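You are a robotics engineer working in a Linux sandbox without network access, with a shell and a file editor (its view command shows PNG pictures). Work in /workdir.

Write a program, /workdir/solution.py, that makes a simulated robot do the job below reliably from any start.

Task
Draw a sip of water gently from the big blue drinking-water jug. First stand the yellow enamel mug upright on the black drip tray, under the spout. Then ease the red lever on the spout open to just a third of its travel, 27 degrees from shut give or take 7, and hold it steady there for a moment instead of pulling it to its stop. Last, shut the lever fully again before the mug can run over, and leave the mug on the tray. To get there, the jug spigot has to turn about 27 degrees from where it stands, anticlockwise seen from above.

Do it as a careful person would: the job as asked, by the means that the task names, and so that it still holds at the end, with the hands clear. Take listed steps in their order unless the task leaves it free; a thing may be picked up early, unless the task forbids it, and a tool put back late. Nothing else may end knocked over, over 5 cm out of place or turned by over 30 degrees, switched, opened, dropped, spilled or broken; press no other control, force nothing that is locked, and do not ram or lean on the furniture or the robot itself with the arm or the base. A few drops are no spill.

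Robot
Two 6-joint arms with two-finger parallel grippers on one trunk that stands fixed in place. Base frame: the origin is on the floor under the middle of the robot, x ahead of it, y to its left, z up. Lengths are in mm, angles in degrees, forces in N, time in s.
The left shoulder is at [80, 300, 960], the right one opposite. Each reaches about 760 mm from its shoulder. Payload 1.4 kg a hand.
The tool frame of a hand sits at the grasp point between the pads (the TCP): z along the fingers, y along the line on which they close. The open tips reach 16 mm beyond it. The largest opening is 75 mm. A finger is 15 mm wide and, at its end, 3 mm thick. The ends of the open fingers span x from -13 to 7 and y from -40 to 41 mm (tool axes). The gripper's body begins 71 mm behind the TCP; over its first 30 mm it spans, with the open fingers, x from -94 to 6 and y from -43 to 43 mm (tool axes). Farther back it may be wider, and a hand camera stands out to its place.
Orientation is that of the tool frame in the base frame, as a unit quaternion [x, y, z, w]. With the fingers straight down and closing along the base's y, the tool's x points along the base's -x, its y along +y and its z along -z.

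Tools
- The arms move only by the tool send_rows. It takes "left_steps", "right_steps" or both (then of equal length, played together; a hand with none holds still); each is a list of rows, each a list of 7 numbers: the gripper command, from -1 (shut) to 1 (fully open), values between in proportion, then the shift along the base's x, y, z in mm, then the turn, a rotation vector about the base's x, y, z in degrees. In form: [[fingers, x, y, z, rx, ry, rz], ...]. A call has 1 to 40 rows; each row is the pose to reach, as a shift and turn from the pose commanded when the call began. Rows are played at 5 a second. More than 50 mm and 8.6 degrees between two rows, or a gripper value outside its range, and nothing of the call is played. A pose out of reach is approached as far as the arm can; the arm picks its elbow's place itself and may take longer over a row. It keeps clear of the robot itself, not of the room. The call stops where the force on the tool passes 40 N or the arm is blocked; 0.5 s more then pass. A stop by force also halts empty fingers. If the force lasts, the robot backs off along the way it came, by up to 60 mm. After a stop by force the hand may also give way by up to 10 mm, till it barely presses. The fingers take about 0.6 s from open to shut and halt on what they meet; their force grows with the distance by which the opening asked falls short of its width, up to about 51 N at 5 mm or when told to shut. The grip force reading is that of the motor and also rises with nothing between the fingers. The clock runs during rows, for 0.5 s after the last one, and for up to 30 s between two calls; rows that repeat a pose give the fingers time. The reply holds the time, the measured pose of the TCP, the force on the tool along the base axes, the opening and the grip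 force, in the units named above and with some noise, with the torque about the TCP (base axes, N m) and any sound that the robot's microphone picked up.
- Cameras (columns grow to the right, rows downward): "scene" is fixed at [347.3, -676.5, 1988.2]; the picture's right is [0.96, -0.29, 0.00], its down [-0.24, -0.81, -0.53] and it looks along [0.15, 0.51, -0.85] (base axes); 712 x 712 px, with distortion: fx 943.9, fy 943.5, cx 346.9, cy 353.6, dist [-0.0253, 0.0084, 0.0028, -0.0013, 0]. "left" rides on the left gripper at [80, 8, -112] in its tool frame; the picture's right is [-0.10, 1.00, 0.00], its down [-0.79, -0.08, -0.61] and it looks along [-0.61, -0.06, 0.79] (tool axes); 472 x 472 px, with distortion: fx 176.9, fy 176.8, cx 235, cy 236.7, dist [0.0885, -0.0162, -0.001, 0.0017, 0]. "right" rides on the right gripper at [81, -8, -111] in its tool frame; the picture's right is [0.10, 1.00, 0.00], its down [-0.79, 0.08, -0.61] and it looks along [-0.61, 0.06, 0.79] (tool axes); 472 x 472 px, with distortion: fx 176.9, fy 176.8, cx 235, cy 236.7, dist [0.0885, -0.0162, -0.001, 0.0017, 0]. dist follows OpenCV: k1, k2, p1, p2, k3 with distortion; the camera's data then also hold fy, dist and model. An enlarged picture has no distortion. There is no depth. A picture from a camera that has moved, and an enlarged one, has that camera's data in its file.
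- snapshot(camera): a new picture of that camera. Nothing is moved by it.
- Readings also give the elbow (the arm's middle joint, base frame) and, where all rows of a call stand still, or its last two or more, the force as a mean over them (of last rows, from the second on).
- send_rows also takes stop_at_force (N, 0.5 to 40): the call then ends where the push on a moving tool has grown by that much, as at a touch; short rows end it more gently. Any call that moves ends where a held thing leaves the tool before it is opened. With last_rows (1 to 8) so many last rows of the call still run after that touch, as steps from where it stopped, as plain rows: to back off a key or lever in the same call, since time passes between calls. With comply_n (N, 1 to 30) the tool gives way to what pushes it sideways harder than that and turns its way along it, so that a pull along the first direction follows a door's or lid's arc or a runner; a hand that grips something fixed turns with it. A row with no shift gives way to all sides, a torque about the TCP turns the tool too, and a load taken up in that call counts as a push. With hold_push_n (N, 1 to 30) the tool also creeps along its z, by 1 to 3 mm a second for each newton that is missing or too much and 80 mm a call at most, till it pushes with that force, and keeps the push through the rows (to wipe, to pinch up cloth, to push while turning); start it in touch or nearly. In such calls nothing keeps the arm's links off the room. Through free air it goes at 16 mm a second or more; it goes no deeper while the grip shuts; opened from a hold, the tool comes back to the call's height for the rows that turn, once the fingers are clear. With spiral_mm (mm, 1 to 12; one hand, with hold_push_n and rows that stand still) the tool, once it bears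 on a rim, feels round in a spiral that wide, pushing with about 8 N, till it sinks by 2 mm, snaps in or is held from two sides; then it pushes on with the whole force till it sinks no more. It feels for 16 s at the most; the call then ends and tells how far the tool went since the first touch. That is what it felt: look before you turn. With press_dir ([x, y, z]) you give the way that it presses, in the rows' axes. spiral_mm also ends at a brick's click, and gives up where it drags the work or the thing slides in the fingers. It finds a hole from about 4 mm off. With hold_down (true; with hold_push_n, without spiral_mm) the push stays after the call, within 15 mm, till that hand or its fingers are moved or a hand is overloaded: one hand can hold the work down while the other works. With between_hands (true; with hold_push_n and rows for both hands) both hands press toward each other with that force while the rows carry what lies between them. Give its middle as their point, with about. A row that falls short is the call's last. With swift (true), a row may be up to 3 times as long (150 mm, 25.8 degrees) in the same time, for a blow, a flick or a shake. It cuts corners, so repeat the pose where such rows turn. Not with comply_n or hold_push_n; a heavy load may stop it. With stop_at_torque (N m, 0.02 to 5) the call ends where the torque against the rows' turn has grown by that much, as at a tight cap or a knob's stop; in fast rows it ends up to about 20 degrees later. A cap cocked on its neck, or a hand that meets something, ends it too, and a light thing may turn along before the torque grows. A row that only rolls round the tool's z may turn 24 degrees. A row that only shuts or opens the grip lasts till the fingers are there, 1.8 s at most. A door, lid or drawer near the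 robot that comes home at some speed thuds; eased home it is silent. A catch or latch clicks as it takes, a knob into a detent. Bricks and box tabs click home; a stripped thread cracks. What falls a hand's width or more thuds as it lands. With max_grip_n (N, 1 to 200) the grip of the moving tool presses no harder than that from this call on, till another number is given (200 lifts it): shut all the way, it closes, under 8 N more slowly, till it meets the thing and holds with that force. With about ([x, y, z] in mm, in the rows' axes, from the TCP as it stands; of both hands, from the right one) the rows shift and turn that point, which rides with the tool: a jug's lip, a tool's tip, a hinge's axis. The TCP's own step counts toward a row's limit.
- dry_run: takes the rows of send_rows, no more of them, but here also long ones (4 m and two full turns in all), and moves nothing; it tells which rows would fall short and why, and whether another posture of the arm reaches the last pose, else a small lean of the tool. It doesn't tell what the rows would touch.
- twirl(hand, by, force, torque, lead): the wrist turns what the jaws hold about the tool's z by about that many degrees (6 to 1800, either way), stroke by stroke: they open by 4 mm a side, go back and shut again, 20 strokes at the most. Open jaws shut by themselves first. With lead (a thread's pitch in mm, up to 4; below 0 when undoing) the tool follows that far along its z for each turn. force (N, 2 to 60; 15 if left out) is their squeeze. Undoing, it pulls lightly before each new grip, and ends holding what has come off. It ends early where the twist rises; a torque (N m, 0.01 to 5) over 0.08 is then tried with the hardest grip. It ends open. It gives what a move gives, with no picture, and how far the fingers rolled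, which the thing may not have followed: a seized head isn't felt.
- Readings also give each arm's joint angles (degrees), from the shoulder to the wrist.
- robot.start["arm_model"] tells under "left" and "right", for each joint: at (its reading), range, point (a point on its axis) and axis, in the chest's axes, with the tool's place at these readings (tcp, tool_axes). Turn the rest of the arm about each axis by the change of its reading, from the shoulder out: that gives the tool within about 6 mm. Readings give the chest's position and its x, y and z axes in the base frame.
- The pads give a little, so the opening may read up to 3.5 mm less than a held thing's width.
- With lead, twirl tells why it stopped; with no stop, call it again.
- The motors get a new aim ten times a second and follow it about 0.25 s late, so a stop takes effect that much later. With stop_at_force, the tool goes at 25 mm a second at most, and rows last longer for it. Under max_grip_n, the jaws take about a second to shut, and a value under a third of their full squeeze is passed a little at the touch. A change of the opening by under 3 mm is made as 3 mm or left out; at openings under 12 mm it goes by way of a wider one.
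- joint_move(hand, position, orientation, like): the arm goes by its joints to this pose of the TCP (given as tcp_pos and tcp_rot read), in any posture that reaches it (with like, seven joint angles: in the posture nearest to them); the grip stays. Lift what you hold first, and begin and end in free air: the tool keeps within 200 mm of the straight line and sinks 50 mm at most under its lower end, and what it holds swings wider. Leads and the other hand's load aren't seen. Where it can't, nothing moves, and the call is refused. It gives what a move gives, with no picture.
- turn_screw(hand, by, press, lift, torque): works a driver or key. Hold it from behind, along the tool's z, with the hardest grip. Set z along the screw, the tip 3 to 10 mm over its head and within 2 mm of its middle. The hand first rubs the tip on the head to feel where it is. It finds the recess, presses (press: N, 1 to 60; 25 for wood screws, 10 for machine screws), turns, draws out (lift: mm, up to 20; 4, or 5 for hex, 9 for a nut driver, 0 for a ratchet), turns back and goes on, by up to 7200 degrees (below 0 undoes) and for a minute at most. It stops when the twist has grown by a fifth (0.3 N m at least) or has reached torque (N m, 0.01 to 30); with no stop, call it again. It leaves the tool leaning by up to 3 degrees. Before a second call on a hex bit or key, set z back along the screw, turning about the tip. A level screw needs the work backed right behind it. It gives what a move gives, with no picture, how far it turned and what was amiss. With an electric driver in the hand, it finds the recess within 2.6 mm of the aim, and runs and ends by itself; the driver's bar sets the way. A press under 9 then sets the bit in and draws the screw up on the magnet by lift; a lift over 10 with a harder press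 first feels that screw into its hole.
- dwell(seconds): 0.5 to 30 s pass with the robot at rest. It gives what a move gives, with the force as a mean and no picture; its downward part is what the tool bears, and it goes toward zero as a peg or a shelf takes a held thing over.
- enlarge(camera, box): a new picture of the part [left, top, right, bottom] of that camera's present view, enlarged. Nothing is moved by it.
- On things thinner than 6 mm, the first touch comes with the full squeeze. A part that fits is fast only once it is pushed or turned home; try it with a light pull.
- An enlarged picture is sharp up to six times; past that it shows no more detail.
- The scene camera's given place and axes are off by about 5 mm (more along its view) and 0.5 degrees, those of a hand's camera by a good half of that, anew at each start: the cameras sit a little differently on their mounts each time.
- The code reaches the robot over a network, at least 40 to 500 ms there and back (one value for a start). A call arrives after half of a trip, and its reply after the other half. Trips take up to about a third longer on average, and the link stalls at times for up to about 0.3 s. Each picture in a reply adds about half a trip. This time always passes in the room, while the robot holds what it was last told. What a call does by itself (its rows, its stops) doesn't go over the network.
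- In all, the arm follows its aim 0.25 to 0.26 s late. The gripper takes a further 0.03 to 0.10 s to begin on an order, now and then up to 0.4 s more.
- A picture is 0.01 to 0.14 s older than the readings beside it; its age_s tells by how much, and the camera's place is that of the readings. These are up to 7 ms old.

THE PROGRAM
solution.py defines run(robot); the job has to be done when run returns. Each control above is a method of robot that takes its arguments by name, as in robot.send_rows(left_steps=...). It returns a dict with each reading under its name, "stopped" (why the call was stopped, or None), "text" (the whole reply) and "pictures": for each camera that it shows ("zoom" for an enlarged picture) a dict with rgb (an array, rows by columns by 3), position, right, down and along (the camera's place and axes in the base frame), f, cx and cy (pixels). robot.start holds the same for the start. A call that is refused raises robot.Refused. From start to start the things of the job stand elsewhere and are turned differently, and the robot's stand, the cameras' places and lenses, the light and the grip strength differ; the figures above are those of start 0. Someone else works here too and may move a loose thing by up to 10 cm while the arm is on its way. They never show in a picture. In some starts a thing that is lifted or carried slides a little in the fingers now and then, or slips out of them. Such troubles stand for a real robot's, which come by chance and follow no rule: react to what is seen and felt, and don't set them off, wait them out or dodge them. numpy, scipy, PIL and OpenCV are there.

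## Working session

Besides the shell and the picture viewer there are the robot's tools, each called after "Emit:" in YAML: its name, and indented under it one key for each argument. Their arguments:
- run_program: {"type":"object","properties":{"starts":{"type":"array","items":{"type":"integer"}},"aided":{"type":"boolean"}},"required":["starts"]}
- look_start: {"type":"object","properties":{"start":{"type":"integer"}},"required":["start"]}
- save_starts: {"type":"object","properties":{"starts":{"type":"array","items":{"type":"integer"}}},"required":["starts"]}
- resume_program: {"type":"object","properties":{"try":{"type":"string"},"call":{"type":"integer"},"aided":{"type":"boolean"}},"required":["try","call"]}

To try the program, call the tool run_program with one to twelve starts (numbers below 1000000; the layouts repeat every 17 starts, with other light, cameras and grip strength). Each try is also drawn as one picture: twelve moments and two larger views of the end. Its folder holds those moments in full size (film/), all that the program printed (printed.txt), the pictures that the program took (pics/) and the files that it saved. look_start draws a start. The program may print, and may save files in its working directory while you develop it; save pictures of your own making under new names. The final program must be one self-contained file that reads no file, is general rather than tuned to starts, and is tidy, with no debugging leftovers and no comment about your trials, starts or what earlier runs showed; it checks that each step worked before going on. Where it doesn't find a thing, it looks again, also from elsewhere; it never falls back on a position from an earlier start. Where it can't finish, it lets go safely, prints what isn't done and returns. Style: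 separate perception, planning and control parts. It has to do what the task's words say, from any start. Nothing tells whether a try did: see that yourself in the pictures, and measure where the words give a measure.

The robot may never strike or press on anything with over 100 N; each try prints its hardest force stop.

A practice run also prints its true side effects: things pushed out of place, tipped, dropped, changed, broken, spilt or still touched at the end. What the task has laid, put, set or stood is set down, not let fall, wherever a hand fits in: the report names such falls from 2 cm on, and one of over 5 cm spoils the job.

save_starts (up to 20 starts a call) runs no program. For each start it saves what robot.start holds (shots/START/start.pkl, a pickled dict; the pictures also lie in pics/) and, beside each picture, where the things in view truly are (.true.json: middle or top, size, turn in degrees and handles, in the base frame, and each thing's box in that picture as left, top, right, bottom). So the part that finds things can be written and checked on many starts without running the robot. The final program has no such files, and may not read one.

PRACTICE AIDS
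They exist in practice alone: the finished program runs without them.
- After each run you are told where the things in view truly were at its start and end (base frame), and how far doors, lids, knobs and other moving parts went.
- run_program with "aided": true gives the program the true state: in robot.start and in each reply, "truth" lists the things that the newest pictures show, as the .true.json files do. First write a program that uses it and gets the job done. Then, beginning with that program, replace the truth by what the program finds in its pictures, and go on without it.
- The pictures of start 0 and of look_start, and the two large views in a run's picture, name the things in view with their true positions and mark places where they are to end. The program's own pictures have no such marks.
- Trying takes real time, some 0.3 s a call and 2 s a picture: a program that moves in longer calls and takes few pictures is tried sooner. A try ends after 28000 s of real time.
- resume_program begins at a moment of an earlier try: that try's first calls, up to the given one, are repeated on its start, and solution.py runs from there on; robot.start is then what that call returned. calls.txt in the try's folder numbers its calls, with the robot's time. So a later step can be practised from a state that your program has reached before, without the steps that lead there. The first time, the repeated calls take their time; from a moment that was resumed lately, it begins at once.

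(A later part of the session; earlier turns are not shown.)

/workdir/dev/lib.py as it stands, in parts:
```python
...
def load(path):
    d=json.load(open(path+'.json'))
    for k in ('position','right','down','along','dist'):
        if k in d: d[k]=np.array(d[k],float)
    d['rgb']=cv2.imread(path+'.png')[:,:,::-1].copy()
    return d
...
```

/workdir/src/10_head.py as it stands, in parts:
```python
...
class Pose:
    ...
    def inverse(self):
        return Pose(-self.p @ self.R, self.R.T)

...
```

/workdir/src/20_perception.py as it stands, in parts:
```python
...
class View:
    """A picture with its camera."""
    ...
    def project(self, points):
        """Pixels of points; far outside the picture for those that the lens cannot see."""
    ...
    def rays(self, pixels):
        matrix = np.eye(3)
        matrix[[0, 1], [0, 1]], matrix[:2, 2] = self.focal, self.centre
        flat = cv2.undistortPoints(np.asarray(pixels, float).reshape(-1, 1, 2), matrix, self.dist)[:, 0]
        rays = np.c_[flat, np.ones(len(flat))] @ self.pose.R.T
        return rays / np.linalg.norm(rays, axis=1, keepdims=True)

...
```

View /workdir/dev/t.png

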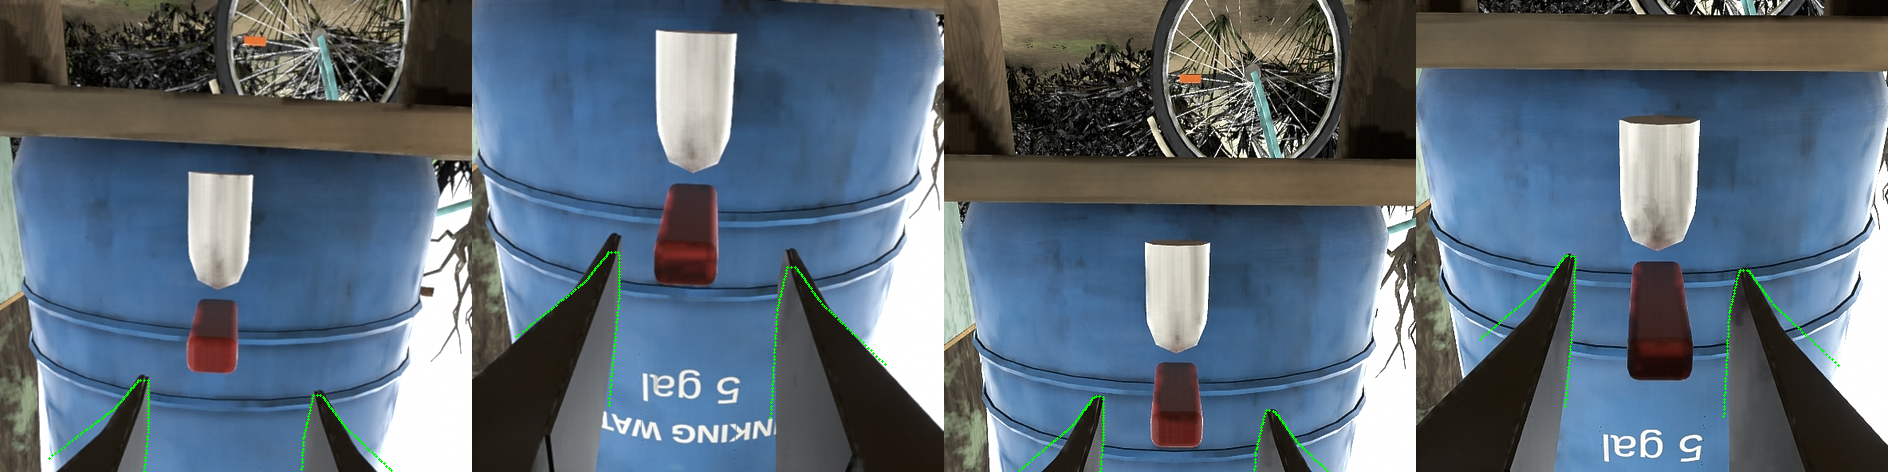

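```bash
cd /workdir; cat > dev/fing2.py <<'EOF'
import sys; sys.path.insert(0,'dev')
from ptest import *
def mount(i,side):
    s=pickle.load(open(f'shots/{i}/start.pkl','rb')); v=View(s['pictures'][side]); T=Pose(np.array(s[side+'_tcp_pos']),Rotation.from_quat(s[side+'_tcp_rot']).as_matrix())
    return T.inverse()@v.pose
for i,n in ((1,'044'),(10,'044')):
    v=View(load(f'runs/003_start{i}/pics/{n}_zoom')); v.pose=mount(i,'right'); w=44.8
    m=((v.b-v.r)<30).astype(np.uint8); m=cv2.morphologyEx(m,cv2.MORPH_OPEN,np.ones((3,3)))
    m[:215]=0; m[:,180:295]=0
    tips=[];E=[]
    for sg,x0 in ((-1,110),(1,365)):
        n_,lab=cv2.connectedComponents(m); k=(lab==lab[350,x0]); ys,xs=np.nonzero(k[:,max(0,x0-80):x0+80]); xs+=max(0,x0-80)
        y0=ys.min(); tips.append((xs[ys<=y0+1].mean(),y0-.5))
        E.append([(y,np.nonzero(k[y])[0].min()-.5,np.nonzero(k[y])[0].max()+.5) for y in range(y0+3,y0+125,10)])
    T=np.array([[7,-w/2-1.2,16],[7,w/2+1.2,16]])
    r=least_squares(lambda d:np.r_[(v.project(T+d)-tips).ravel(),d*.01],np.zeros(3)); print('shift',r.x,r.fun[:4])
    eye=v.pose.p-r.x
    for sg,e in zip((-1,1),E):
        o=[];inn=[]
        for y,a,b in e:
            ro=v.rays([(a if sg<0 else b,y)])[0]; ri=v.rays([(b if sg<0 else a,y)])[0]
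            nrm=np.array([1,0,.1]); t=(8.6-nrm@eye)/(nrm@ro); P=eye+t*ro; o.append((P[0],sg*P[1]-w/2,P[2]))
            nrm=np.array([-.7,0,1]); t=(nrm@[-8,0,16]*0+ (-.7*-8+16)-nrm@eye)/(nrm@ri); P=eye+t*ri; inn.append((P[0],sg*P[1]-w/2,P[2]))
        print('outer',np.round(o,1).tolist()); print('inner',np.round(inn,1).tolist()[::2])
EOF
python3 dev/fing2.py
```

```text
shift [ 32.4   5.6 -51. ] [  2.  -22.3  -2.1  23. ]
outer [[8.4, 18.8, 2.4], [8.7, 17.7, -0.5], [8.9, 16.7, -3.2], [9.2, 15.8, -5.8], [9.4, 15.0, -8.2], [9.6, 14.1, -10.4], [9.9, 13.4, -12.6], [10.1, 12.7, -14.6], [10.2, 12.0, -16.5], [10.4, 11.3, -18.2], [10.6, 10.7, -19.9], [10.8, 10.2, -21.6], [10.9, 9.6, -23.1]]
inner [[-0.6, 1.2, 21.2], [-3.5, 0.9, 19.2], [-6.3, 0.8, 17.2], [-9.2, 0.9, 15.1], [-12.1, 1.0, 13.1], [-15.0, 1.1, 11.1], [-18.0, 1.4, 9.0]]
outer [[5.9, 11.8, 26.8], [6.4, 9.8, 21.8], [6.9, 8.0, 17.3], [7.3, 6.3, 13.1], [7.7, 4.7, 9.2], [8.0, 3.3, 5.6], [8.4, 2.0, 2.3], [8.7, 0.7, -0.7], [9.0, -0.4, -3.6], [9.2, -1.5, -6.2], [9.5, -2.5, -8.7], [9.7, -3.4, -11.1], [9.9, -4.3, -13.3]]
inner [[5.7, 3.3, 25.6], [2.7, 2.9, 23.5], [-1.6, -17.2, 20.5], [-4.6, -17.6, 18.4], [-7.5, -17.4, 16.4], [-10.4, -17.3, 14.3], [-13.4, -17.2, 12.2]]
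shift [ 30.    7.3 -53.1] [  1.4 -16.9  -1.5  17.4]
outer [[8.1, 21.4, 5.0], [8.4, 20.4, 2.1], [8.7, 19.4, -0.5], [8.9, 18.5, -3.0], [9.1, 17.7, -5.4], [9.4, 16.9, -7.6], [9.6, 16.1, -9.7], [9.8, 15.4, -11.7], [10.0, 14.8, -13.6], [10.1, 14.1, -15.4], [10.3, 13.5, -17.1], [10.5, 12.9, -18.7], [10.6, 12.4, -20.3]]
inner [[-0.2, 1.0, 21.5], [-3.1, 0.8, 19.4], [-6.0, 0.7, 17.4], [-8.9, 0.8, 15.4], [-11.8, 0.7, 13.4], [-14.7, 0.8, 11.3], [-17.7, 1.1, 9.2]]
outer [[6.3, 9.0, 22.9], [6.7, 7.2, 18.6], [7.1, 5.6, 14.6], [7.5, 4.1, 11.0], [7.8, 2.8, 7.6], [8.2, 1.5, 4.4], [8.5, 0.3, 1.4], [8.7, -0.8, -1.3], [9.0, -1.9, -3.9], [9.2, -2.9, -6.3], [9.5, -3.8, -8.6], [9.7, -4.7, -10.8], [9.9, -5.5, -12.8]]
inner [[4.7, 4.5, 24.9], [0.3, -15.9, 21.8], [-2.7, -17.4, 19.7], [-5.6, -17.7, 17.6], [-8.6, -17.3, 15.6], [-11.5, -17.2, 13.5], [-14.5, -16.9, 11.4]]
```

```bash
cd /workdir && ls -la . src dev runs && cat src/10_head.py
```

```text
.:
total 44
drwxr-xr-x  8 agent agent 4096 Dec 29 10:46 .
drwxr-xr-x 22 root  root  4096 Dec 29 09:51 ..
drwxr-xr-x  2 agent agent 4096 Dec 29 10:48 dev
drwxr-xr-x  2 agent agent 4096 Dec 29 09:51 pics
drwxr-xr-x  5 agent agent 4096 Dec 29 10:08 runs
drwxr-xr-x 59 agent agent 4096 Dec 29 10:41 shots
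-rw-r--r--  1 agent agent 7340 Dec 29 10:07 solution.py
drwxr-xr-x  2 agent agent 4096 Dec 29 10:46 src
drwxr-xr-x  3 agent agent 4096 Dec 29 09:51 start0

dev:
total 14912
drwxr-xr-x 2 agent agent    4096 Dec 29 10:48 .
drwxr-xr-x 8 agent agent    4096 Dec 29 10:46 ..
-rw-r--r-- 1 agent agent    1568 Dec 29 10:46 dims.py
-rw-r--r-- 1 agent agent     747 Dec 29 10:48 fing.py
-rw-r--r-- 1 agent agent    1556 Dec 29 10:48 fing2.py
-rw-r--r-- 1 agent agent    3142 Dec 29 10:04 lib.py
-rw-r--r-- 1 agent agent    4198 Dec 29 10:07 proto1.py
-rw-r--r-- 1 agent agent    1284 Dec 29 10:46 ptest.py
-rw-r--r-- 1 agent agent 4892621 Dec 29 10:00 sheet0.png
-rw-r--r-- 1 agent agent 4815081 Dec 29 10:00 sheet1.png
-rw-r--r-- 1 agent agent 4182570 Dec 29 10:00 sheet2.png
-rw-r--r-- 1 agent agent 1330114 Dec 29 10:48 t.png
-rw-r--r-- 1 agent agent     765 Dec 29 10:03 tile.py

runs:
total 20
drwxr-xr-x 5 agent agent 4096 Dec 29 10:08 .
drwxr-xr-x 8 agent agent 4096 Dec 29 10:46 ..
drwxr-xr-x 4 agent agent 4096 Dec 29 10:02 002_start1
drwxr-xr-x 4 agent agent 4096 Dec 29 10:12 003_start1
drwxr-xr-x 4 agent agent 4096 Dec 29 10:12 003_start10

src:
total 28
drwxr-xr-x 2 agent agent  4096 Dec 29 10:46 .
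drwxr-xr-x 8 agent agent  4096 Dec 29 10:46 ..
-rw-r--r-- 1 agent agent  2820 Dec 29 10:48 10_head.py
-rw-r--r-- 1 agent agent 15053 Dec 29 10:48 20_perception.py
"""Draw a sip of water: stand the mug under the spout, ease the lever open, shut it again.

Lengths are in mm and angles in degrees, in the robot's base frame unless stated.
"""
from dataclasses import dataclass

import cv2
import numpy as np
from scipy.optimize import least_squares
from scipy.spatial.transform import Rotation

# ----------------------------------------------------------------------------
# The things of the job
# ----------------------------------------------------------------------------
TABLE_Z = 800.0
MUG_RADIUS, MUG_HEIGHT, MUG_BEAD, MUG_FILLET = 40.0, 80.0, 3.5, 3.0
HANDLE_LINE = np.array([(48, 68), (58, 67), (68, 63), (73, 53), (73, 43), (72, 33),
                        (66, 25), (57, 21), (48, 20)], float)      # radius, height
TRAY_HALF, TRAY_RIM, TRAY_FLOOR = 85.0, 12.0, 4.0
LEVER_HEIGHT = 248.0                       # of its middle, over the table
LEVER_LOW, LEVER_HIGH = np.array([-50.0, -8.0, -6.0]), np.array([5.0, 8.0, 6.0])  # from the pivot
SPOUT_OFFSET = np.array([-10.0, 0.0, 0.0])                                        # from the pivot
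SIP_ANGLE = 27.0

UP = np.array([0.0, 0.0, 1.0])


class Trouble(Exception):
    """The job cannot be carried on."""


def turn(vector):
    """Rotation matrix of a rotation vector."""
    return Rotation.from_rotvec(vector, degrees=True).as_matrix()


def turn_vector(matrix):
    return Rotation.from_matrix(matrix).as_rotvec(degrees=True)


def heading(angle):
    """Level unit vector(s) at that angle from the x axis."""
    angle = np.radians(angle)
    return np.stack([np.cos(angle), np.sin(angle), np.zeros_like(angle)], axis=-1)


def bearing(vector):
    return np.degrees(np.arctan2(vector[..., 1], vector[..., 0]))


def wrap(angle):
    return (angle + 180.0) % 360.0 - 180.0


def level(vector):
    return vector * [1.0, 1.0, 0.0]


@dataclass
class Pose:
    p: np.ndarray
    R: np.ndarray

    @staticmethod
    def upright(position, yaw=0.0):
        return Pose(np.asarray(position, float), turn(UP * yaw))

    def place(self, local):
        return self.p + np.asarray(local) @ self.R.T

    def local(self, points):
        return (np.asarray(points) - self.p) @ self.R

    def __matmul__(self, inner):
        return Pose(self.place(inner.p), self.R @ inner.R)

    def inverse(self):
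        return Pose(-self.p @ self.R, self.R.T)

    def shifted(self, shift):
        return Pose(self.p + shift, self.R)

    def swung(self, centre, angle):
        """This pose turned about the vertical through a point."""
        spin = turn(UP * angle)
        return Pose(centre + spin @ (self.p - centre), spin @ self.R)

    @property
    def yaw(self):
        return float(bearing(self.R[:, 0]))

    @property
    def lean(self):
        return float(np.degrees(np.arccos(np.clip(self.R[2, 2], -1.0, 1.0))))
```

```bash
cd /workdir && cat src/20_perception.py
```

```text
# ----------------------------------------------------------------------------
# Perception
# ----------------------------------------------------------------------------
class View:
    """A picture with its camera."""

    def __init__(self, picture):
        axes = np.array([picture["right"], picture["down"], picture["along"]], float).T
        self.pose = Pose(np.asarray(picture["position"], float), Rotation.from_matrix(axes).as_matrix())
        self.focal = np.array([picture["f"], picture.get("fy", picture["f"])], float)
        self.centre = np.array([picture["cx"], picture["cy"]], float)
        self.dist = np.asarray(picture.get("dist", np.zeros(5)), float)
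        self.rgb = np.asarray(picture["rgb"], np.uint8)
        self.r, self.g, self.b = cv2.split(cv2.GaussianBlur(self.rgb.astype(np.float32), (0, 0), 0.7))

    def project(self, points):
        """Pixels of points; far outside the picture for those that the lens cannot see."""
        seen = self.pose.local(points)
        depth = np.maximum(seen[..., 2], 1e-3)
        x, y = seen[..., 0] / depth, seen[..., 1] / depth
        r2 = x * x + y * y
        k1, k2, p1, p2, k3 = self.dist
        radial = 1 + r2 * (k1 + r2 * (k2 + r2 * k3))
        bent = np.stack([x * radial + 2 * p1 * x * y + p2 * (r2 + 2 * x * x),
                         y * radial + 2 * p2 * x * y + p1 * (r2 + 2 * y * y)], axis=-1)
        return np.where((r2 < 4.0)[..., None], bent * self.focal + self.centre, -1e4)

    def rays(self, pixels):
        matrix = np.eye(3)
        matrix[[0, 1], [0, 1]], matrix[:2, 2] = self.focal, self.centre
        flat = cv2.undistortPoints(np.asarray(pixels, float).reshape(-1, 1, 2), matrix, self.dist)[:, 0]
        rays = np.c_[flat, np.ones(len(flat))] @ self.pose.R.T
        return rays / np.linalg.norm(rays, axis=1, keepdims=True)

    def at_height(self, pixel, z):
        """Where the ray of a pixel meets a level plane, or None."""
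        ray = self.rays(pixel)[0]
        reach = (z - self.pose.p[2]) / ray[2] if abs(ray[2]) > 1e-3 else -1.0
        return self.pose.p + reach * ray if reach > 0 else None

    def scale(self, point):
        """Pixels per mm at a point."""
        return self.focal[0] / max(self.pose.local(point)[2], 1.0)

    def inside(self, pixels):
        return np.all((pixels >= 1) & (pixels <= np.array(self.r.shape[::-1]) - 2), axis=-1)

    def read(self, field, pixels):
        """Values of a map at pixels."""
        flat = pixels.reshape(-1, 2).astype(np.float32)
        grid = np.resize(flat, (len(flat) // 1024 + 1, 1024, 2))
        values = cv2.remap(field, grid, None, cv2.INTER_LINEAR, borderMode=cv2.BORDER_REPLICATE)
        return values.ravel()[:len(flat)].reshape(pixels.shape[:-1])

    def share(self, field, points):
        """Mean of a map over points (last but one axis); what lies outside counts as 0."""
        pixels = self.project(points)
        return (self.read(field, pixels) * self.inside(pixels)).mean(axis=-1)

    def yellow(self):
        strength = ramp((self.g - self.b) / (self.g + self.b + 12), 0.38, 0.56)
        return strength * ramp(self.g / (self.r + 1), 0.58, 0.68) * ramp(self.r / (self.g + 1), 0.9, 1.0)

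    def red(self):
        return ramp((self.r - np.maximum(self.g, self.b)) / (self.r + 15), 0.3, 0.45) \
            * ramp((self.b + 12) / (self.g + 12), 0.6, 0.75)

    def blue(self):
        return ramp((self.b - self.r) / (self.b + 15), 0.15, 0.35)

    def black(self):
        return ramp((self.b + 8) / (self.r + 8), 0.66, 0.8) * ramp(-self.g, -130, -100)


def ramp(values, low, high):
    return np.clip((values - low) / (high - low), 0.0, 1.0).astype(np.float32)


@dataclass
class Sighting:
    pose: Pose
    support: float          # share of the outline that lies on an edge of the picture


def trace(corners, closed=True, spacing=2.0):
    """Points along a polyline, and the direction of travel at each."""
    corners = np.asarray(corners, float)
    if closed:
        corners = np.vstack([corners, corners[:1]])
    legs = np.diff(corners, axis=0)
    ends = np.r_[0.0, np.cumsum(np.linalg.norm(legs, axis=1))]
    marks = np.arange(spacing / 2, ends[-1], spacing)
    leg = np.searchsorted(ends, marks, side="right") - 1
    along = legs[leg] / np.diff(ends)[leg, None]
    return corners[leg] + along * (marks - ends[leg])[:, None], along


def box_outline(low, high, rounding):
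    """Outline function of a box with rounded edges."""
    signs = np.array([(x, y, z) for x in (-1, 1) for y in (-1, 1) for z in (-1, 1)], float)
    core = (low + high) / 2 + signs * ((high - low) / 2 - rounding)
    bulges = np.array([(1, 0, 0), (0, 1, 0), (0, 0, 1), (1, 1, 0), (1, 0, 1), (0, 1, 1), (1, 1, 1)], float)
    bulges *= rounding / np.linalg.norm(bulges, axis=1, keepdims=True)
    vertices = (core[:, None] + signs[:, None] * bulges).reshape(-1, 3)

    def outline(eye):
        ahead = (low + high) / 2 - eye
        axes = Rotation.align_vectors([ahead], [UP])[0].as_matrix()
        seen = (vertices - eye) @ axes
        hull = cv2.convexHull((1e3 * seen[:, :2] / seen[:, 2:]).astype(np.float32), returnPoints=False)
        return trace(vertices[hull[:, 0]], spacing=float(np.max(high - low)) / 40)
    return outline


def mug_outline(eye):
    """Border of the yellow wall that faces the eye."""
    half = np.degrees(np.arccos(min(MUG_RADIUS / np.linalg.norm(eye[:2]), 0.9)))
    out = heading(bearing(eye) + np.linspace(-half, half, 25))
    dip = np.arctan2(out @ eye - MUG_RADIUS, max(eye[2] - MUG_FILLET, 1.0))[:, None]
    foot = (MUG_RADIUS - MUG_FILLET * (1 - np.cos(dip))) * out + MUG_FILLET * (1 - np.sin(dip)) * UP
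    return trace(np.vstack([foot[::-1], MUG_RADIUS * out + UP * (MUG_HEIGHT - MUG_BEAD)]), spacing=3.0)


FINGER_EDGE = np.array([(-30, 0, -5), (-8, 0, 16), (7, 0, 16), (7, 2.5, 16), (8, 6, 0), (11, 15, -25)], float)


def fingers_outline(opening):
    """Outline function of both fingers' ends, in the tool frame."""
    edge = FINGER_EDGE + [0.0, opening / 2, 0.0]
    points, along = trace(edge, closed=False, spacing=1.0)
    mirror = np.array([1.0, -1.0, 1.0])
    both = np.vstack([points, points * mirror]), np.vstack([along, -along * mirror])
    return lambda eye: both


lever_outline = box_outline(LEVER_LOW, LEVER_HIGH, 2.5)
tray_outline = box_outline(np.array([-TRAY_HALF, -TRAY_HALF, 0.0]),
                           np.array([TRAY_HALF, TRAY_HALF, TRAY_RIM]), 2.0)


def find_edges(view, field, pixels, normals, reach):
    """Offset along each normal to the steepest fall of the map, and how steep that is."""
    offsets = np.arange(-np.ceil(reach) - 2, np.ceil(reach) + 2.1, 0.5)
    profile = view.read(field, pixels[:, None] + normals[:, None] * offsets[:, None])
    fall, offsets = profile[:, :-6] - profile[:, 6:], offsets[3:-3]
    best = np.argmax(fall * np.exp(-0.5 * (offsets / reach) ** 2), axis=1).clip(1, len(offsets) - 2)
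    before, peak, after = (fall[np.arange(len(fall)), best + k] for k in (-1, 0, 1))
    refine = np.clip((after - before) / np.maximum(2 * (2 * peak - before - after), 1e-6), -1, 1)
    return offsets[best] + 0.5 * refine, peak * view.inside(pixels)


def fit_outline(view, field, outline, guess, spread, reach, contrast):
    """Move a body till its outline lies where the map falls off.

    outline(eye) gives points and directions that run clockwise round the body as seen from the
    eye, in the body's frame. spread tells how far the guess may be off: shifts along x, y, z,
    then turns about them. reach is the first search distance in mm.
    """
    spread = np.asarray(spread, float)

    def posed(change):
        return Pose(guess.p + change[:3] * spread[:3], turn(change[3:] * spread[3:]) @ guess.R)

    change, support = np.zeros(6), 0.0
    scale = view.scale(guess.p)
    slack = max(0.7, 0.5 * scale)
    for search in np.geomspace(max(reach * scale, 3 * slack), 3 * slack, 7):
        pose = posed(change)
        points, along = outline(pose.local(view.pose.p))
        pixels = view.project(pose.place(points))
        travel = view.project(pose.place(points + 0.1 * along)) - pixels
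        length = np.linalg.norm(travel, axis=1)
        normals = travel[:, ::-1] * [1, -1] / np.maximum(length, 1e-9)[:, None]
        offsets, steepness = find_edges(view, field, pixels, normals, search)
        size = length * view.inside(pixels)
        if size.sum() < 1e-6:
            return Sighting(guess, 0.0)
        weight = ramp(steepness, contrast / 2, contrast * 1.5) * size / size.mean()

        def misses(trial):
            return np.sum((view.project(posed(trial).place(points)) - pixels) * normals, axis=1) - offsets

        slopes = np.stack([(misses(change + 0.01 * unit) + offsets) / 0.01 for unit in np.eye(6)], axis=1)
        step = np.zeros(6)
        for width in np.geomspace(search, max(search / 4, slack), 5):
            trust = weight / (1 + ((slopes @ step - offsets) / width) ** 2) ** 2 / (4 * width ** 2)
            step = np.linalg.solve(slopes.T @ (slopes * trust[:, None]) + np.eye(6),
                                   slopes.T @ (trust * offsets) - change)
        change = change + step
        agree = (np.abs(misses(change)) < 2 * slack) & (steepness > contrast)
        support = float(np.sum(size * agree) / max(length.sum(), 1e-9))
    return Sighting(posed(change), support)


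def grid_around(centre, radius, step, heights=(0.0,)):
    marks = np.arange(-radius, radius + 1e-6, step)
    return centre + np.stack(np.meshgrid(marks, marks, heights), axis=-1).reshape(-1, 3)


def best_apart(places, scores, count, gap):
    """The best-scoring places that lie at least a gap apart."""
    scores, chosen = scores.copy(), []
    while len(chosen) < count and scores.max() > 0.15:
        chosen.append(places[scores.argmax()])
        scores[np.linalg.norm(places - chosen[-1], axis=1) < gap] = -1.0
    return chosen


def mug_likeness(view, yellow, feet):
    """For each foot point: yellow where an upright mug's wall would be, less yellow round it."""
    facing = bearing(view.pose.p - feet)[:, None]

    def share(marks):
        radius, angle, height = np.array(marks, float).T
        return view.share(yellow, feet[:, None] + radius[:, None] * heading(facing + angle) + height[:, None] * UP)

    wall = [(MUG_RADIUS, a, h) for a in (-55, -28, 0, 28, 55) for h in (9, 28, 47, 66)]
    beside = [(MUG_RADIUS + 11, a, h) for a in (-82, 82) for h in (10, 35, 60)]
    beyond = [(MUG_RADIUS, a, h) for a in (-40, 0, 40) for h in (-11, MUG_HEIGHT + 8)]
    return share(wall) - share(beside + beyond)


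def fit_mug(view, guess, spread, reach):
    """The mug's pose near a guess, or None; its origin is the middle of its foot."""
    seen = fit_outline(view, view.g - view.b, mug_outline, guess, spread, reach, contrast=14.0)
    pose = seen.pose
    front = MUG_RADIUS * heading(bearing(pose.local(view.pose.p)) + np.linspace(-55, 55, 15))
    wall = pose.place(np.vstack([front + UP * h for h in (10, 25, 40, 55)]))
    bead = view.read(view.r, view.project(pose.place(front + UP * (MUG_HEIGHT - MUG_BEAD / 2))))
    dark_bead = np.median(bead) < 0.72 * np.median(view.read(view.r, view.project(wall)))
    return seen if seen.support > 0.45 and dark_bead and view.share(view.yellow(), wall) > 0.45 else None


def find_mug(view, feet, spread):
    """The mug at the best of many trial places, or None."""
    likeness = mug_likeness(view, view.yellow(), feet)
    found = [fit_mug(view, Pose.upright(foot), spread, 12.0) for foot in best_apart(feet, likeness, 4, 40.0)]
    return max(filter(None, found), key=lambda seen: seen.support, default=None)


HANDLE_YAWS = np.arange(-180.0, 180.0, 4.0)


def handle_evidence(view, mug):
    """For each of HANDLE_YAWS, how well a handle that points there matches the picture."""
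    points = mug.p + HANDLE_LINE[:, :1] * heading(HANDLE_YAWS[:, None]) + HANDLE_LINE[:, 1:] * mug.R[:, 2]
    pixels = view.project(points)
    sight = view.pose.p - points
    sight /= np.linalg.norm(sight, axis=-1, keepdims=True)
    line = mug.local(points[..., None, :] + sight[..., None, :] * np.arange(0.0, 160.0, 4.0)[:, None])
    hidden = np.any((np.linalg.norm(line[..., :2], axis=-1) < MUG_RADIUS + 1) & (line[..., 2] < MUG_HEIGHT), axis=-1)
    wall = np.zeros(view.r.shape, np.float32)
    border = view.project(mug.place(mug_outline(mug.local(view.pose.p))[0]))
    cv2.fillPoly(wall, [np.round(border).astype(np.int32)], 1.0)
    telling = ~hidden & view.inside(pixels) & (view.read(wall, pixels) < 0.1)
    return np.sum(telling * (view.read(view.yellow(), pixels) - 0.3), axis=1)


def fit_lever(view, guess, spread, reach):
    """The lever's pose near a guess, or None; its origin is the pivot and it points along -x."""
    seen = fit_outline(view, view.r - view.g, lever_outline, guess, spread, reach, contrast=10.0)
    return seen if seen.support > 0.5 and view.share(view.red(), seen.pose.place(lever_core())) > 0.5 else None


def lever_core():
    return np.array([(x, y, 0.0) for x in np.linspace(LEVER_LOW[0] + 5, -5, 9) for y in (-4, 0, 4)])


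def red_blobs(view):
    """Middle pixel and area of each patch of red."""
    _, _, stats, middles = cv2.connectedComponentsWithStats((view.red() > 0.5).astype(np.uint8))
    return [(middle, area) for middle, area in zip(middles[1:], stats[1:, cv2.CC_STAT_AREA]) if area >= 25]


def find_lever(view):
    """The shut lever in a view from above: a red bar of its size with the blue jug behind it."""
    jug = np.array([(x, y, z) for x in (110, 170) for y in (-40, 0, 40) for z in (20, 80)], float)
    blue, found = view.blue(), []
    for pixel, area in red_blobs(view):
        middle = view.at_height(pixel, TABLE_Z + LEVER_HEIGHT)
        if middle is None or not 250 < area / view.scale(middle) ** 2 < 2000 or np.linalg.norm(middle[:2]) > 1100:
            continue
        for yaw in np.arange(-60.0, 61.0, 20.0):
            guess = Pose.upright(middle - heading(yaw) * (LEVER_LOW[0] + LEVER_HIGH[0]) / 2, yaw)
            seen = fit_lever(view, guess, (8, 8, 0, 0, 0, 15), 8.0)
            if seen and view.share(blue, seen.pose.place(jug)) > 0.2:
                found.append(seen)
    return max(found, key=lambda seen: seen.support, default=None)


def find_tray(view, expected):
    """The tray within a hand's length of an upright pose, or None."""
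    black = view.black()
    square = np.array([(x, y, 0.0) for x in (-1, -0.5, 0, 0.5, 1) for y in (-1, -0.5, 0, 0.5, 1)
                       if max(abs(x), abs(y)) == 1]) @ expected.R.T
    places = grid_around(expected.p, 120.0, 8.0)
    inner, outer = (view.share(black, places[:, None] + square * (TRAY_HALF + d) + UP * 6) for d in (-10, 12))
    nearness = 1e-3 * np.linalg.norm(places - expected.p, axis=1)
    found = [fit_outline(view, black, tray_outline, Pose(place, expected.R), (15, 15, 0, 0, 0, 8), 16.0, 0.3)
             for place in best_apart(places, inner - outer - nearness, 3, 25.0)]
    return max((seen for seen in found if seen.support > 0.3), key=lambda seen: seen.support, default=None)
```

```bash
cd /workdir && cat dev/lib.py dev/proto1.py dev/ptest.py dev/fing.py dev/fing2.py dev/tile.py
```

```text
import numpy as np, cv2, json, pickle
from scipy.spatial.transform import Rotation as Rot
np.set_printoptions(precision=1,suppress=True,linewidth=160)
def load(path):
    d=json.load(open(path+'.json'))
    for k in ('position','right','down','along','dist'):
        if k in d: d[k]=np.array(d[k],float)
    d['rgb']=cv2.imread(path+'.png')[:,:,::-1].copy()
    return d
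class Cam:
    def __init__(s,p):
        s.c=np.array(p['position'],float); s.R=np.array([p['right'],p['down'],p['along']],float)
        s.K=np.array([[p['f'],0,p['cx']],[0,p.get('fy',p['f']),p['cy']],[0,0,1.]]); s.d=np.array(p.get('dist',np.zeros(5)),float)
    def proj(s,P):
        Q=(np.atleast_2d(P)-s.c)@s.R.T
        return cv2.projectPoints(Q.astype(float),np.zeros(3),np.zeros(3),s.K,s.d)[0][:,0]
    def rays(s,uv):
        n=cv2.undistortPoints(np.atleast_2d(uv).astype(float)[:,None],s.K,s.d)[:,0]
        return np.c_[n,np.ones(len(n))]@s.R
    def plane(s,uv,axis,val):
        r=s.rays(uv); t=(val-s.c[axis])/r[:,axis]; return s.c+r*t[:,None]
def tool(az, tilt):
    return Rot.from_euler('yz',[-tilt,az],degrees=True).as_matrix()@np.diag([-1.,1,-1])
class Arm:
    def __init__(s,start,side):
        m=start['arm_model'][side]; use=[i for i,a in enumerate(m['axis']) if np.linalg.norm(a)>.5]; s.use=use
        ch=np.array(start['chest position'])
        s.q0=np.array(m['at'])[use]; s.lim=np.array(m['range'])[use]; s.pt=np.array(m['point'])[use]+ch
        s.ax=np.array(m['axis'])[use]; s.ax/=np.linalg.norm(s.ax,axis=1)[:,None]
        s.p0=np.array(m['tcp'])+ch; s.R0=Rot.from_matrix(np.array(m['tool_axes']).T).as_matrix()
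    def frames(s,q):
        q=np.atleast_2d(q); n=len(q); R=np.tile(np.eye(3),(n,1,1)); t=np.zeros((n,3)); out=[]
        for j in range(6):
            Rj=Rot.from_rotvec(np.radians(q[:,j]-s.q0[j])[:,None]*s.ax[j]).as_matrix()
            t=t+np.einsum('nij,nj->ni',R,s.pt[j]-Rj@s.pt[j]); R=R@Rj; out.append((R,t))
        return out
    def fk(s,q):
        R,t=s.frames(q)[-1]; return R@s.p0+t,R@s.R0
    def ik(s,P,Rg,q=None,it=30):
        P=np.atleast_2d(P); Rg=Rg.reshape(-1,3,3); q=np.tile(s.q0 if q is None else q,(len(P),1)) if q is None or np.ndim(q)==1 else q.copy()
        for _ in range(it):
            F=s.frames(q); R,t=F[-1]; p=R@s.p0+t
            e=np.c_[P-p,200*Rot.from_matrix(Rg@(R@s.R0).transpose(0,2,1)).as_rotvec()]
            J=np.zeros((len(P),6,6))
            for j,(Rj,tj) in enumerate(F):
                a=Rj@s.ax[j]; J[:,:3,j]=np.cross(a,p-(Rj@s.pt[j]+tj)); J[:,3:,j]=200*a
            dq=np.degrees(np.linalg.solve(J.transpose(0,2,1)@J+100*np.eye(6),np.einsum('nij,ni->nj',J,e)[...,None])[...,0])
            dq*=np.minimum(1,25/np.abs(dq).max(1).clip(1e-9))[:,None]
            q=np.clip(q+dq,s.lim[:,0],s.lim[:,1])
        return q,np.linalg.norm(e,axis=1)
def truth(i):
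    T=json.load(open(f'shots/{i}/pics/000_scene.true.json'))['things']
    m=[t for t in T if t['name']=='enamel mug'][0]; tr=[t for t in T if t['name']=='drip tray'][0]
    y=np.radians(m['yaw']); c=np.array(m['centre'][:2])-19.5*np.array([np.cos(y),np.sin(y)])
    return c,m['yaw'],np.array(tr['top'][:2])
class Hand:
    def __init__(s,robot,side):
        s.robot=robot; s.side=side; s.arm=Arm(robot.start,side); s.r=robot.start; s.g=1.0
    @property
    def p(s): return np.array(s.r[s.side+'_tcp_pos'])
    @property
    def R(s): return Rot.from_quat(s.r[s.side+'_tcp_rot']).as_matrix()
    @property
    def q(s): return np.array(s.r[s.side+'_joint angles'])[s.arm.use]
    def send(s,rows,**kw):
        s.r=s.robot.send_rows(**{s.side+'_steps':[[float(v) for v in r] for r in rows]},**kw)
        for k in s.r:
            if 'reach' in k or 'short' in k: print('   !!',k,s.r[k])
        if s.r['stopped']: print('   !! stopped',s.r['stopped'])
    def go(s,p,R,g=None,step=30,ang=6,**kw):
        if g is not None: s.g=g
        d=p-s.p; rv=Rot.from_matrix(R@s.R.T).as_rotvec(degrees=True)
        n=int(max(1,np.ceil(np.linalg.norm(d)/step),np.ceil(np.linalg.norm(rv)/ang)))
        s.send([[s.g,*(d*k/n),*(rv*k/n)] for k in range(1,n+1)],**kw)
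        print('  go',p,'err',s.p-p,Rot.from_matrix(s.R@R.T).as_rotvec(degrees=True),'F',s.r[s.side+'_ft_force'],'t',s.r['clock'],'q',s.q)
    def grip(s,g,**kw):
        s.g=g; s.send([[g,0,0,0,0,0,0]]*2,**kw); print('  grip',s.r[s.side+'_width'],s.r[s.side+'_finger_force'])
def th(r,name):
    for t in r['truth']:
        if t['name']==name: return t
def mug(robot):
    m=th(robot.snapshot(camera='scene'),'enamel mug')
    if m is None: return None
    y=np.radians(m['yaw']); c=np.array(m['centre'])-19.5*np.array([np.cos(y),np.sin(y),0]); print('  MUG',c,m['yaw'],'tilt',m['tilt'],m['foot_top_z']); return c,m['yaw']
def run(robot):
    hands={k:Hand(robot,k) for k in ('left','right')}
    m,yaw=mug(robot); t=np.array(th(robot.start,'drip tray')['top'])
    TILT=68; ZG=878
    best=None
    for k,h in hands.items():
      for side in (1,-1):
        sel=[]
        for c in (m,t):
            azs=np.arange(-70,71,5); R=np.array([tool(z,TILT) for z in azs]); P=np.array([c[0],c[1],ZG])+side*38*R[:,:,1]
            q,e=h.arm.ik(P,R); sc=np.minimum(np.minimum(q-h.arm.lim[:,0],h.arm.lim[:,1]-q).min(1),30)-100*(e>1)-0.1*abs(q[:,4]-90)
            if c is m: sc-=100*(abs((azs+side*90-yaw+180)%360-180)<70)
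            i=sc.argmax(); sel.append((sc[i],P[i],R[i],azs[i]))
        sc=min(sel[0][0],sel[1][0])
        if best is None or sc>best[0]: best=(sc,k,side,sel)
    sc,k,side,((_,P1,R1,a1),(_,P2,R2,a2))=best; h=hands[k]; print(sc,k,side,a1,a2)
    up=np.array([0,0,1.]); back=lambda R:-np.array([R[0,2],R[1,2],0])/np.hypot(R[0,2],R[1,2])
    h.go(h.p+90*up,tool(0,20),g=0.1)
    h.go(P1+60*up+50*back(R1),R1); h.go(P1+60*up+50*back(R1),R1)
    robot.snapshot(camera=k)
    h.go(P1+30*up+10*back(R1),R1); h.go(P1+30*up+10*back(R1),R1)
    robot.snapshot(camera=k)
    h.go(P1,R1,step=8);h.go(P1,R1)
    robot.snapshot(camera=k); mug(robot)
    h.grip(-1); mug(robot); robot.snapshot(camera=k)
    h.go(P1+30*up,R1,step=8); mug(robot); robot.snapshot(camera=k)
    h.go(P2+30*up+40*back(R2),R2,step=15); mug(robot); robot.snapshot(camera=k)
    h.go(P2+20*up,R2,step=10); mug(robot); robot.snapshot(camera=k)
    h.go(P2+3*up,R2,step=5); mug(robot)
    h.grip(-0.2); mug(robot)
    h.go(P2+25*up+20*back(R2),R2,step=10); h.go(P2+50*up+120*back(R2),R2); mug(robot)
    sp=th(robot.start,'jug spigot'); piv=np.array(sp['pivot'])+[0,0,6]
    R=tool(0,80); P=piv-[38,0,0]
    h.go(P-[90,0,0],R,g=0.2);h.go(P-[90,0,0],R); robot.snapshot(camera=k)
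    h.go(P-[40,0,0],R);h.go(P-[40,0,0],R); robot.snapshot(camera=k); robot.enlarge(camera=k,box=[156,80,316,240])
    h.go(P,R,step=10);h.go(P,R); robot.snapshot(camera=k); robot.enlarge(camera=k,box=[156,130,316,290])
    h.grip(-1,max_grip_n=20)
    print('lever',th(robot.snapshot(camera='scene'),'jug spigot')['now']); robot.enlarge(camera=k,box=[156,130,316,290])
    p0,R0=h.p,h.R
    for a in (10,20,27,27,27,27,15,0,-3):
        Rz=Rot.from_euler('z',a,degrees=True).as_matrix()
        h.go(piv+Rz@(p0-piv),Rz@R0,ang=2.5)
        r=robot.snapshot(camera=k); tt=th(r,'jug spigot'); print('asked',a,'lever',tt and tt['now'], [x for x in h.r if 'sound' in x or 'hear' in x])
    print(h.r['text'])
    h.grip(0.2); h.go(P-[90,0,0],R); r=robot.snapshot(camera='scene'); print(r['truth'])
import sys,time; sys.path.insert(0,'dev')
from lib import truth, load
import pickle, json
exec(open('src/10_head.py').read()+open('src/20_perception.py').read())
np.set_printoptions(precision=1,suppress=True,linewidth=160)
def draw(im,view,pose,outline,col,k=1):
    pts=view.project(pose.place(outline(pose.local(view.pose.p))[0]))
    for u in pts: cv2.circle(im,tuple(np.round((u+.5)*k-.5).astype(int)),1,col,-1) if abs(u).max()<3000 else 0
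if __name__=='__main__':
  for i in range(57):
    s=pickle.load(open(f'shots/{i}/start.pkl','rb')); v=View(s['pictures']['scene']); m,y,t=truth(i); t0=time.time()
    L=find_lever(v); out=f'{i:2d} '
    if L is None: print(i,'NO LEVER'); continue
    off=L.pose.p[:2]-t-[10,0]; out+=f'lever {off} yaw {L.pose.yaw:5.1f} s {L.support:.2f} |'
    sp=Pose.upright(level(L.pose.place(SPOUT_OFFSET))+UP*TABLE_Z,L.pose.yaw)
    T=find_tray(v,sp); out+=(f' tray {T.pose.p[:2]-t-off} {T.pose.yaw:4.1f} s {T.support:.2f} |' if T else ' NO TRAY |')
    M=find_mug(v,grid_around(np.array([500,0,800.]),450,10),(15,15,0,0,0,0))
    if M:
        e=handle_evidence(v,M.pose); out+=f' mug {M.pose.p[:2]-m-off} s {M.support:.2f} handle {wrap(HANDLE_YAWS[e.argmax()]-y):4.0f} {e.max():.1f}'
    else: out+=' NO MUG'
    print(out,f'{time.time()-t0:.1f}s')
import sys; sys.path.insert(0,'dev')
from ptest import *
import ptest
from tile import tile
# camera in tool frame from start reading
def mount(i,side):
    s=pickle.load(open(f'shots/{i}/start.pkl','rb')); v=View(s['pictures'][side]); T=Pose(np.array(s[side+'_tcp_pos']),Rotation.from_quat(s[side+'_tcp_rot']).as_matrix())
    return T.inverse()@v.pose
ims=[];V=[]
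for i,n in ((1,'039'),(1,'044'),(10,'039'),(10,'044')):
    v=View(load(f'runs/003_start{i}/pics/{n}_zoom')); v.pose=mount(i,'right'); V.append(v)
    o=fingers_outline(45.); s=fit_outline(v,v.r-v.b,o,Pose(np.zeros(3),np.eye(3)),(4,4,4,0,0,0),8,15); print(s.pose.p,s.support)
    im=v.rgb[:,:,::-1].copy(); draw(im,v,s.pose,o,(0,255,0)); ims.append(im)
tile(ims,'dev/t.png',4,472)
import sys; sys.path.insert(0,'dev')
from ptest import *
def mount(i,side):
    s=pickle.load(open(f'shots/{i}/start.pkl','rb')); v=View(s['pictures'][side]); T=Pose(np.array(s[side+'_tcp_pos']),Rotation.from_quat(s[side+'_tcp_rot']).as_matrix())
    return T.inverse()@v.pose
for i,n in ((1,'044'),(10,'044')):
    v=View(load(f'runs/003_start{i}/pics/{n}_zoom')); v.pose=mount(i,'right'); w=44.8
    m=((v.b-v.r)<30).astype(np.uint8); m=cv2.morphologyEx(m,cv2.MORPH_OPEN,np.ones((3,3)))
    m[:215]=0; m[:,180:295]=0
    tips=[];E=[]
    for sg,x0 in ((-1,110),(1,365)):
        n_,lab=cv2.connectedComponents(m); k=(lab==lab[350,x0]); ys,xs=np.nonzero(k[:,max(0,x0-80):x0+80]); xs+=max(0,x0-80)
        y0=ys.min(); tips.append((xs[ys<=y0+1].mean(),y0-.5))
        E.append([(y,np.nonzero(k[y])[0].min()-.5,np.nonzero(k[y])[0].max()+.5) for y in range(y0+3,y0+125,10)])
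    T=np.array([[7,-w/2-1.2,16],[7,w/2+1.2,16]])
    r=least_squares(lambda d:np.r_[(v.project(T+d)-tips).ravel(),d*.01],np.zeros(3)); print('shift',r.x,r.fun[:4])
    eye=v.pose.p-r.x
    for sg,e in zip((-1,1),E):
        o=[];inn=[]
        for y,a,b in e:
            ro=v.rays([(a if sg<0 else b,y)])[0]; ri=v.rays([(b if sg<0 else a,y)])[0]
            nrm=np.array([1,0,.1]); t=(8.6-nrm@eye)/(nrm@ro); P=eye+t*ro; o.append((P[0],sg*P[1]-w/2,P[2]))
            nrm=np.array([-.7,0,1]); t=(nrm@[-8,0,16]*0+ (-.7*-8+16)-nrm@eye)/(nrm@ri); P=eye+t*ri; inn.append((P[0],sg*P[1]-w/2,P[2]))
        print('outer',np.round(o,1).tolist()); print('inner',np.round(inn,1).tolist()[::2])
import sys, cv2, numpy as np
def tile(paths,out,cols=3,size=600,label=True):
    ims=[]
    for p in paths:
        im=cv2.imread(p) if isinstance(p,str) else p
        im=cv2.resize(im,(size,int(size*im.shape[0]/im.shape[1])),interpolation=cv2.INTER_AREA if im.shape[1]>size else cv2.INTER_CUBIC)
        if label and isinstance(p,str): cv2.putText(im,p.split('/')[-1],(5,18),0,0.55,(0,255,255),2)
        ims.append(im)
    h=max(i.shape[0] for i in ims)
    ims=[np.pad(i,((0,h-i.shape[0]),(0,0),(0,0))) for i in ims]
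    while len(ims)%cols: ims.append(np.zeros_like(ims[0]))
    cv2.imwrite(out,np.vstack([np.hstack(ims[k:k+cols]) for k in range(0,len(ims),cols)]))
if __name__=='__main__':
    tile(sys.argv[4:],sys.argv[1],int(sys.argv[2]),int(sys.argv[3]))
```

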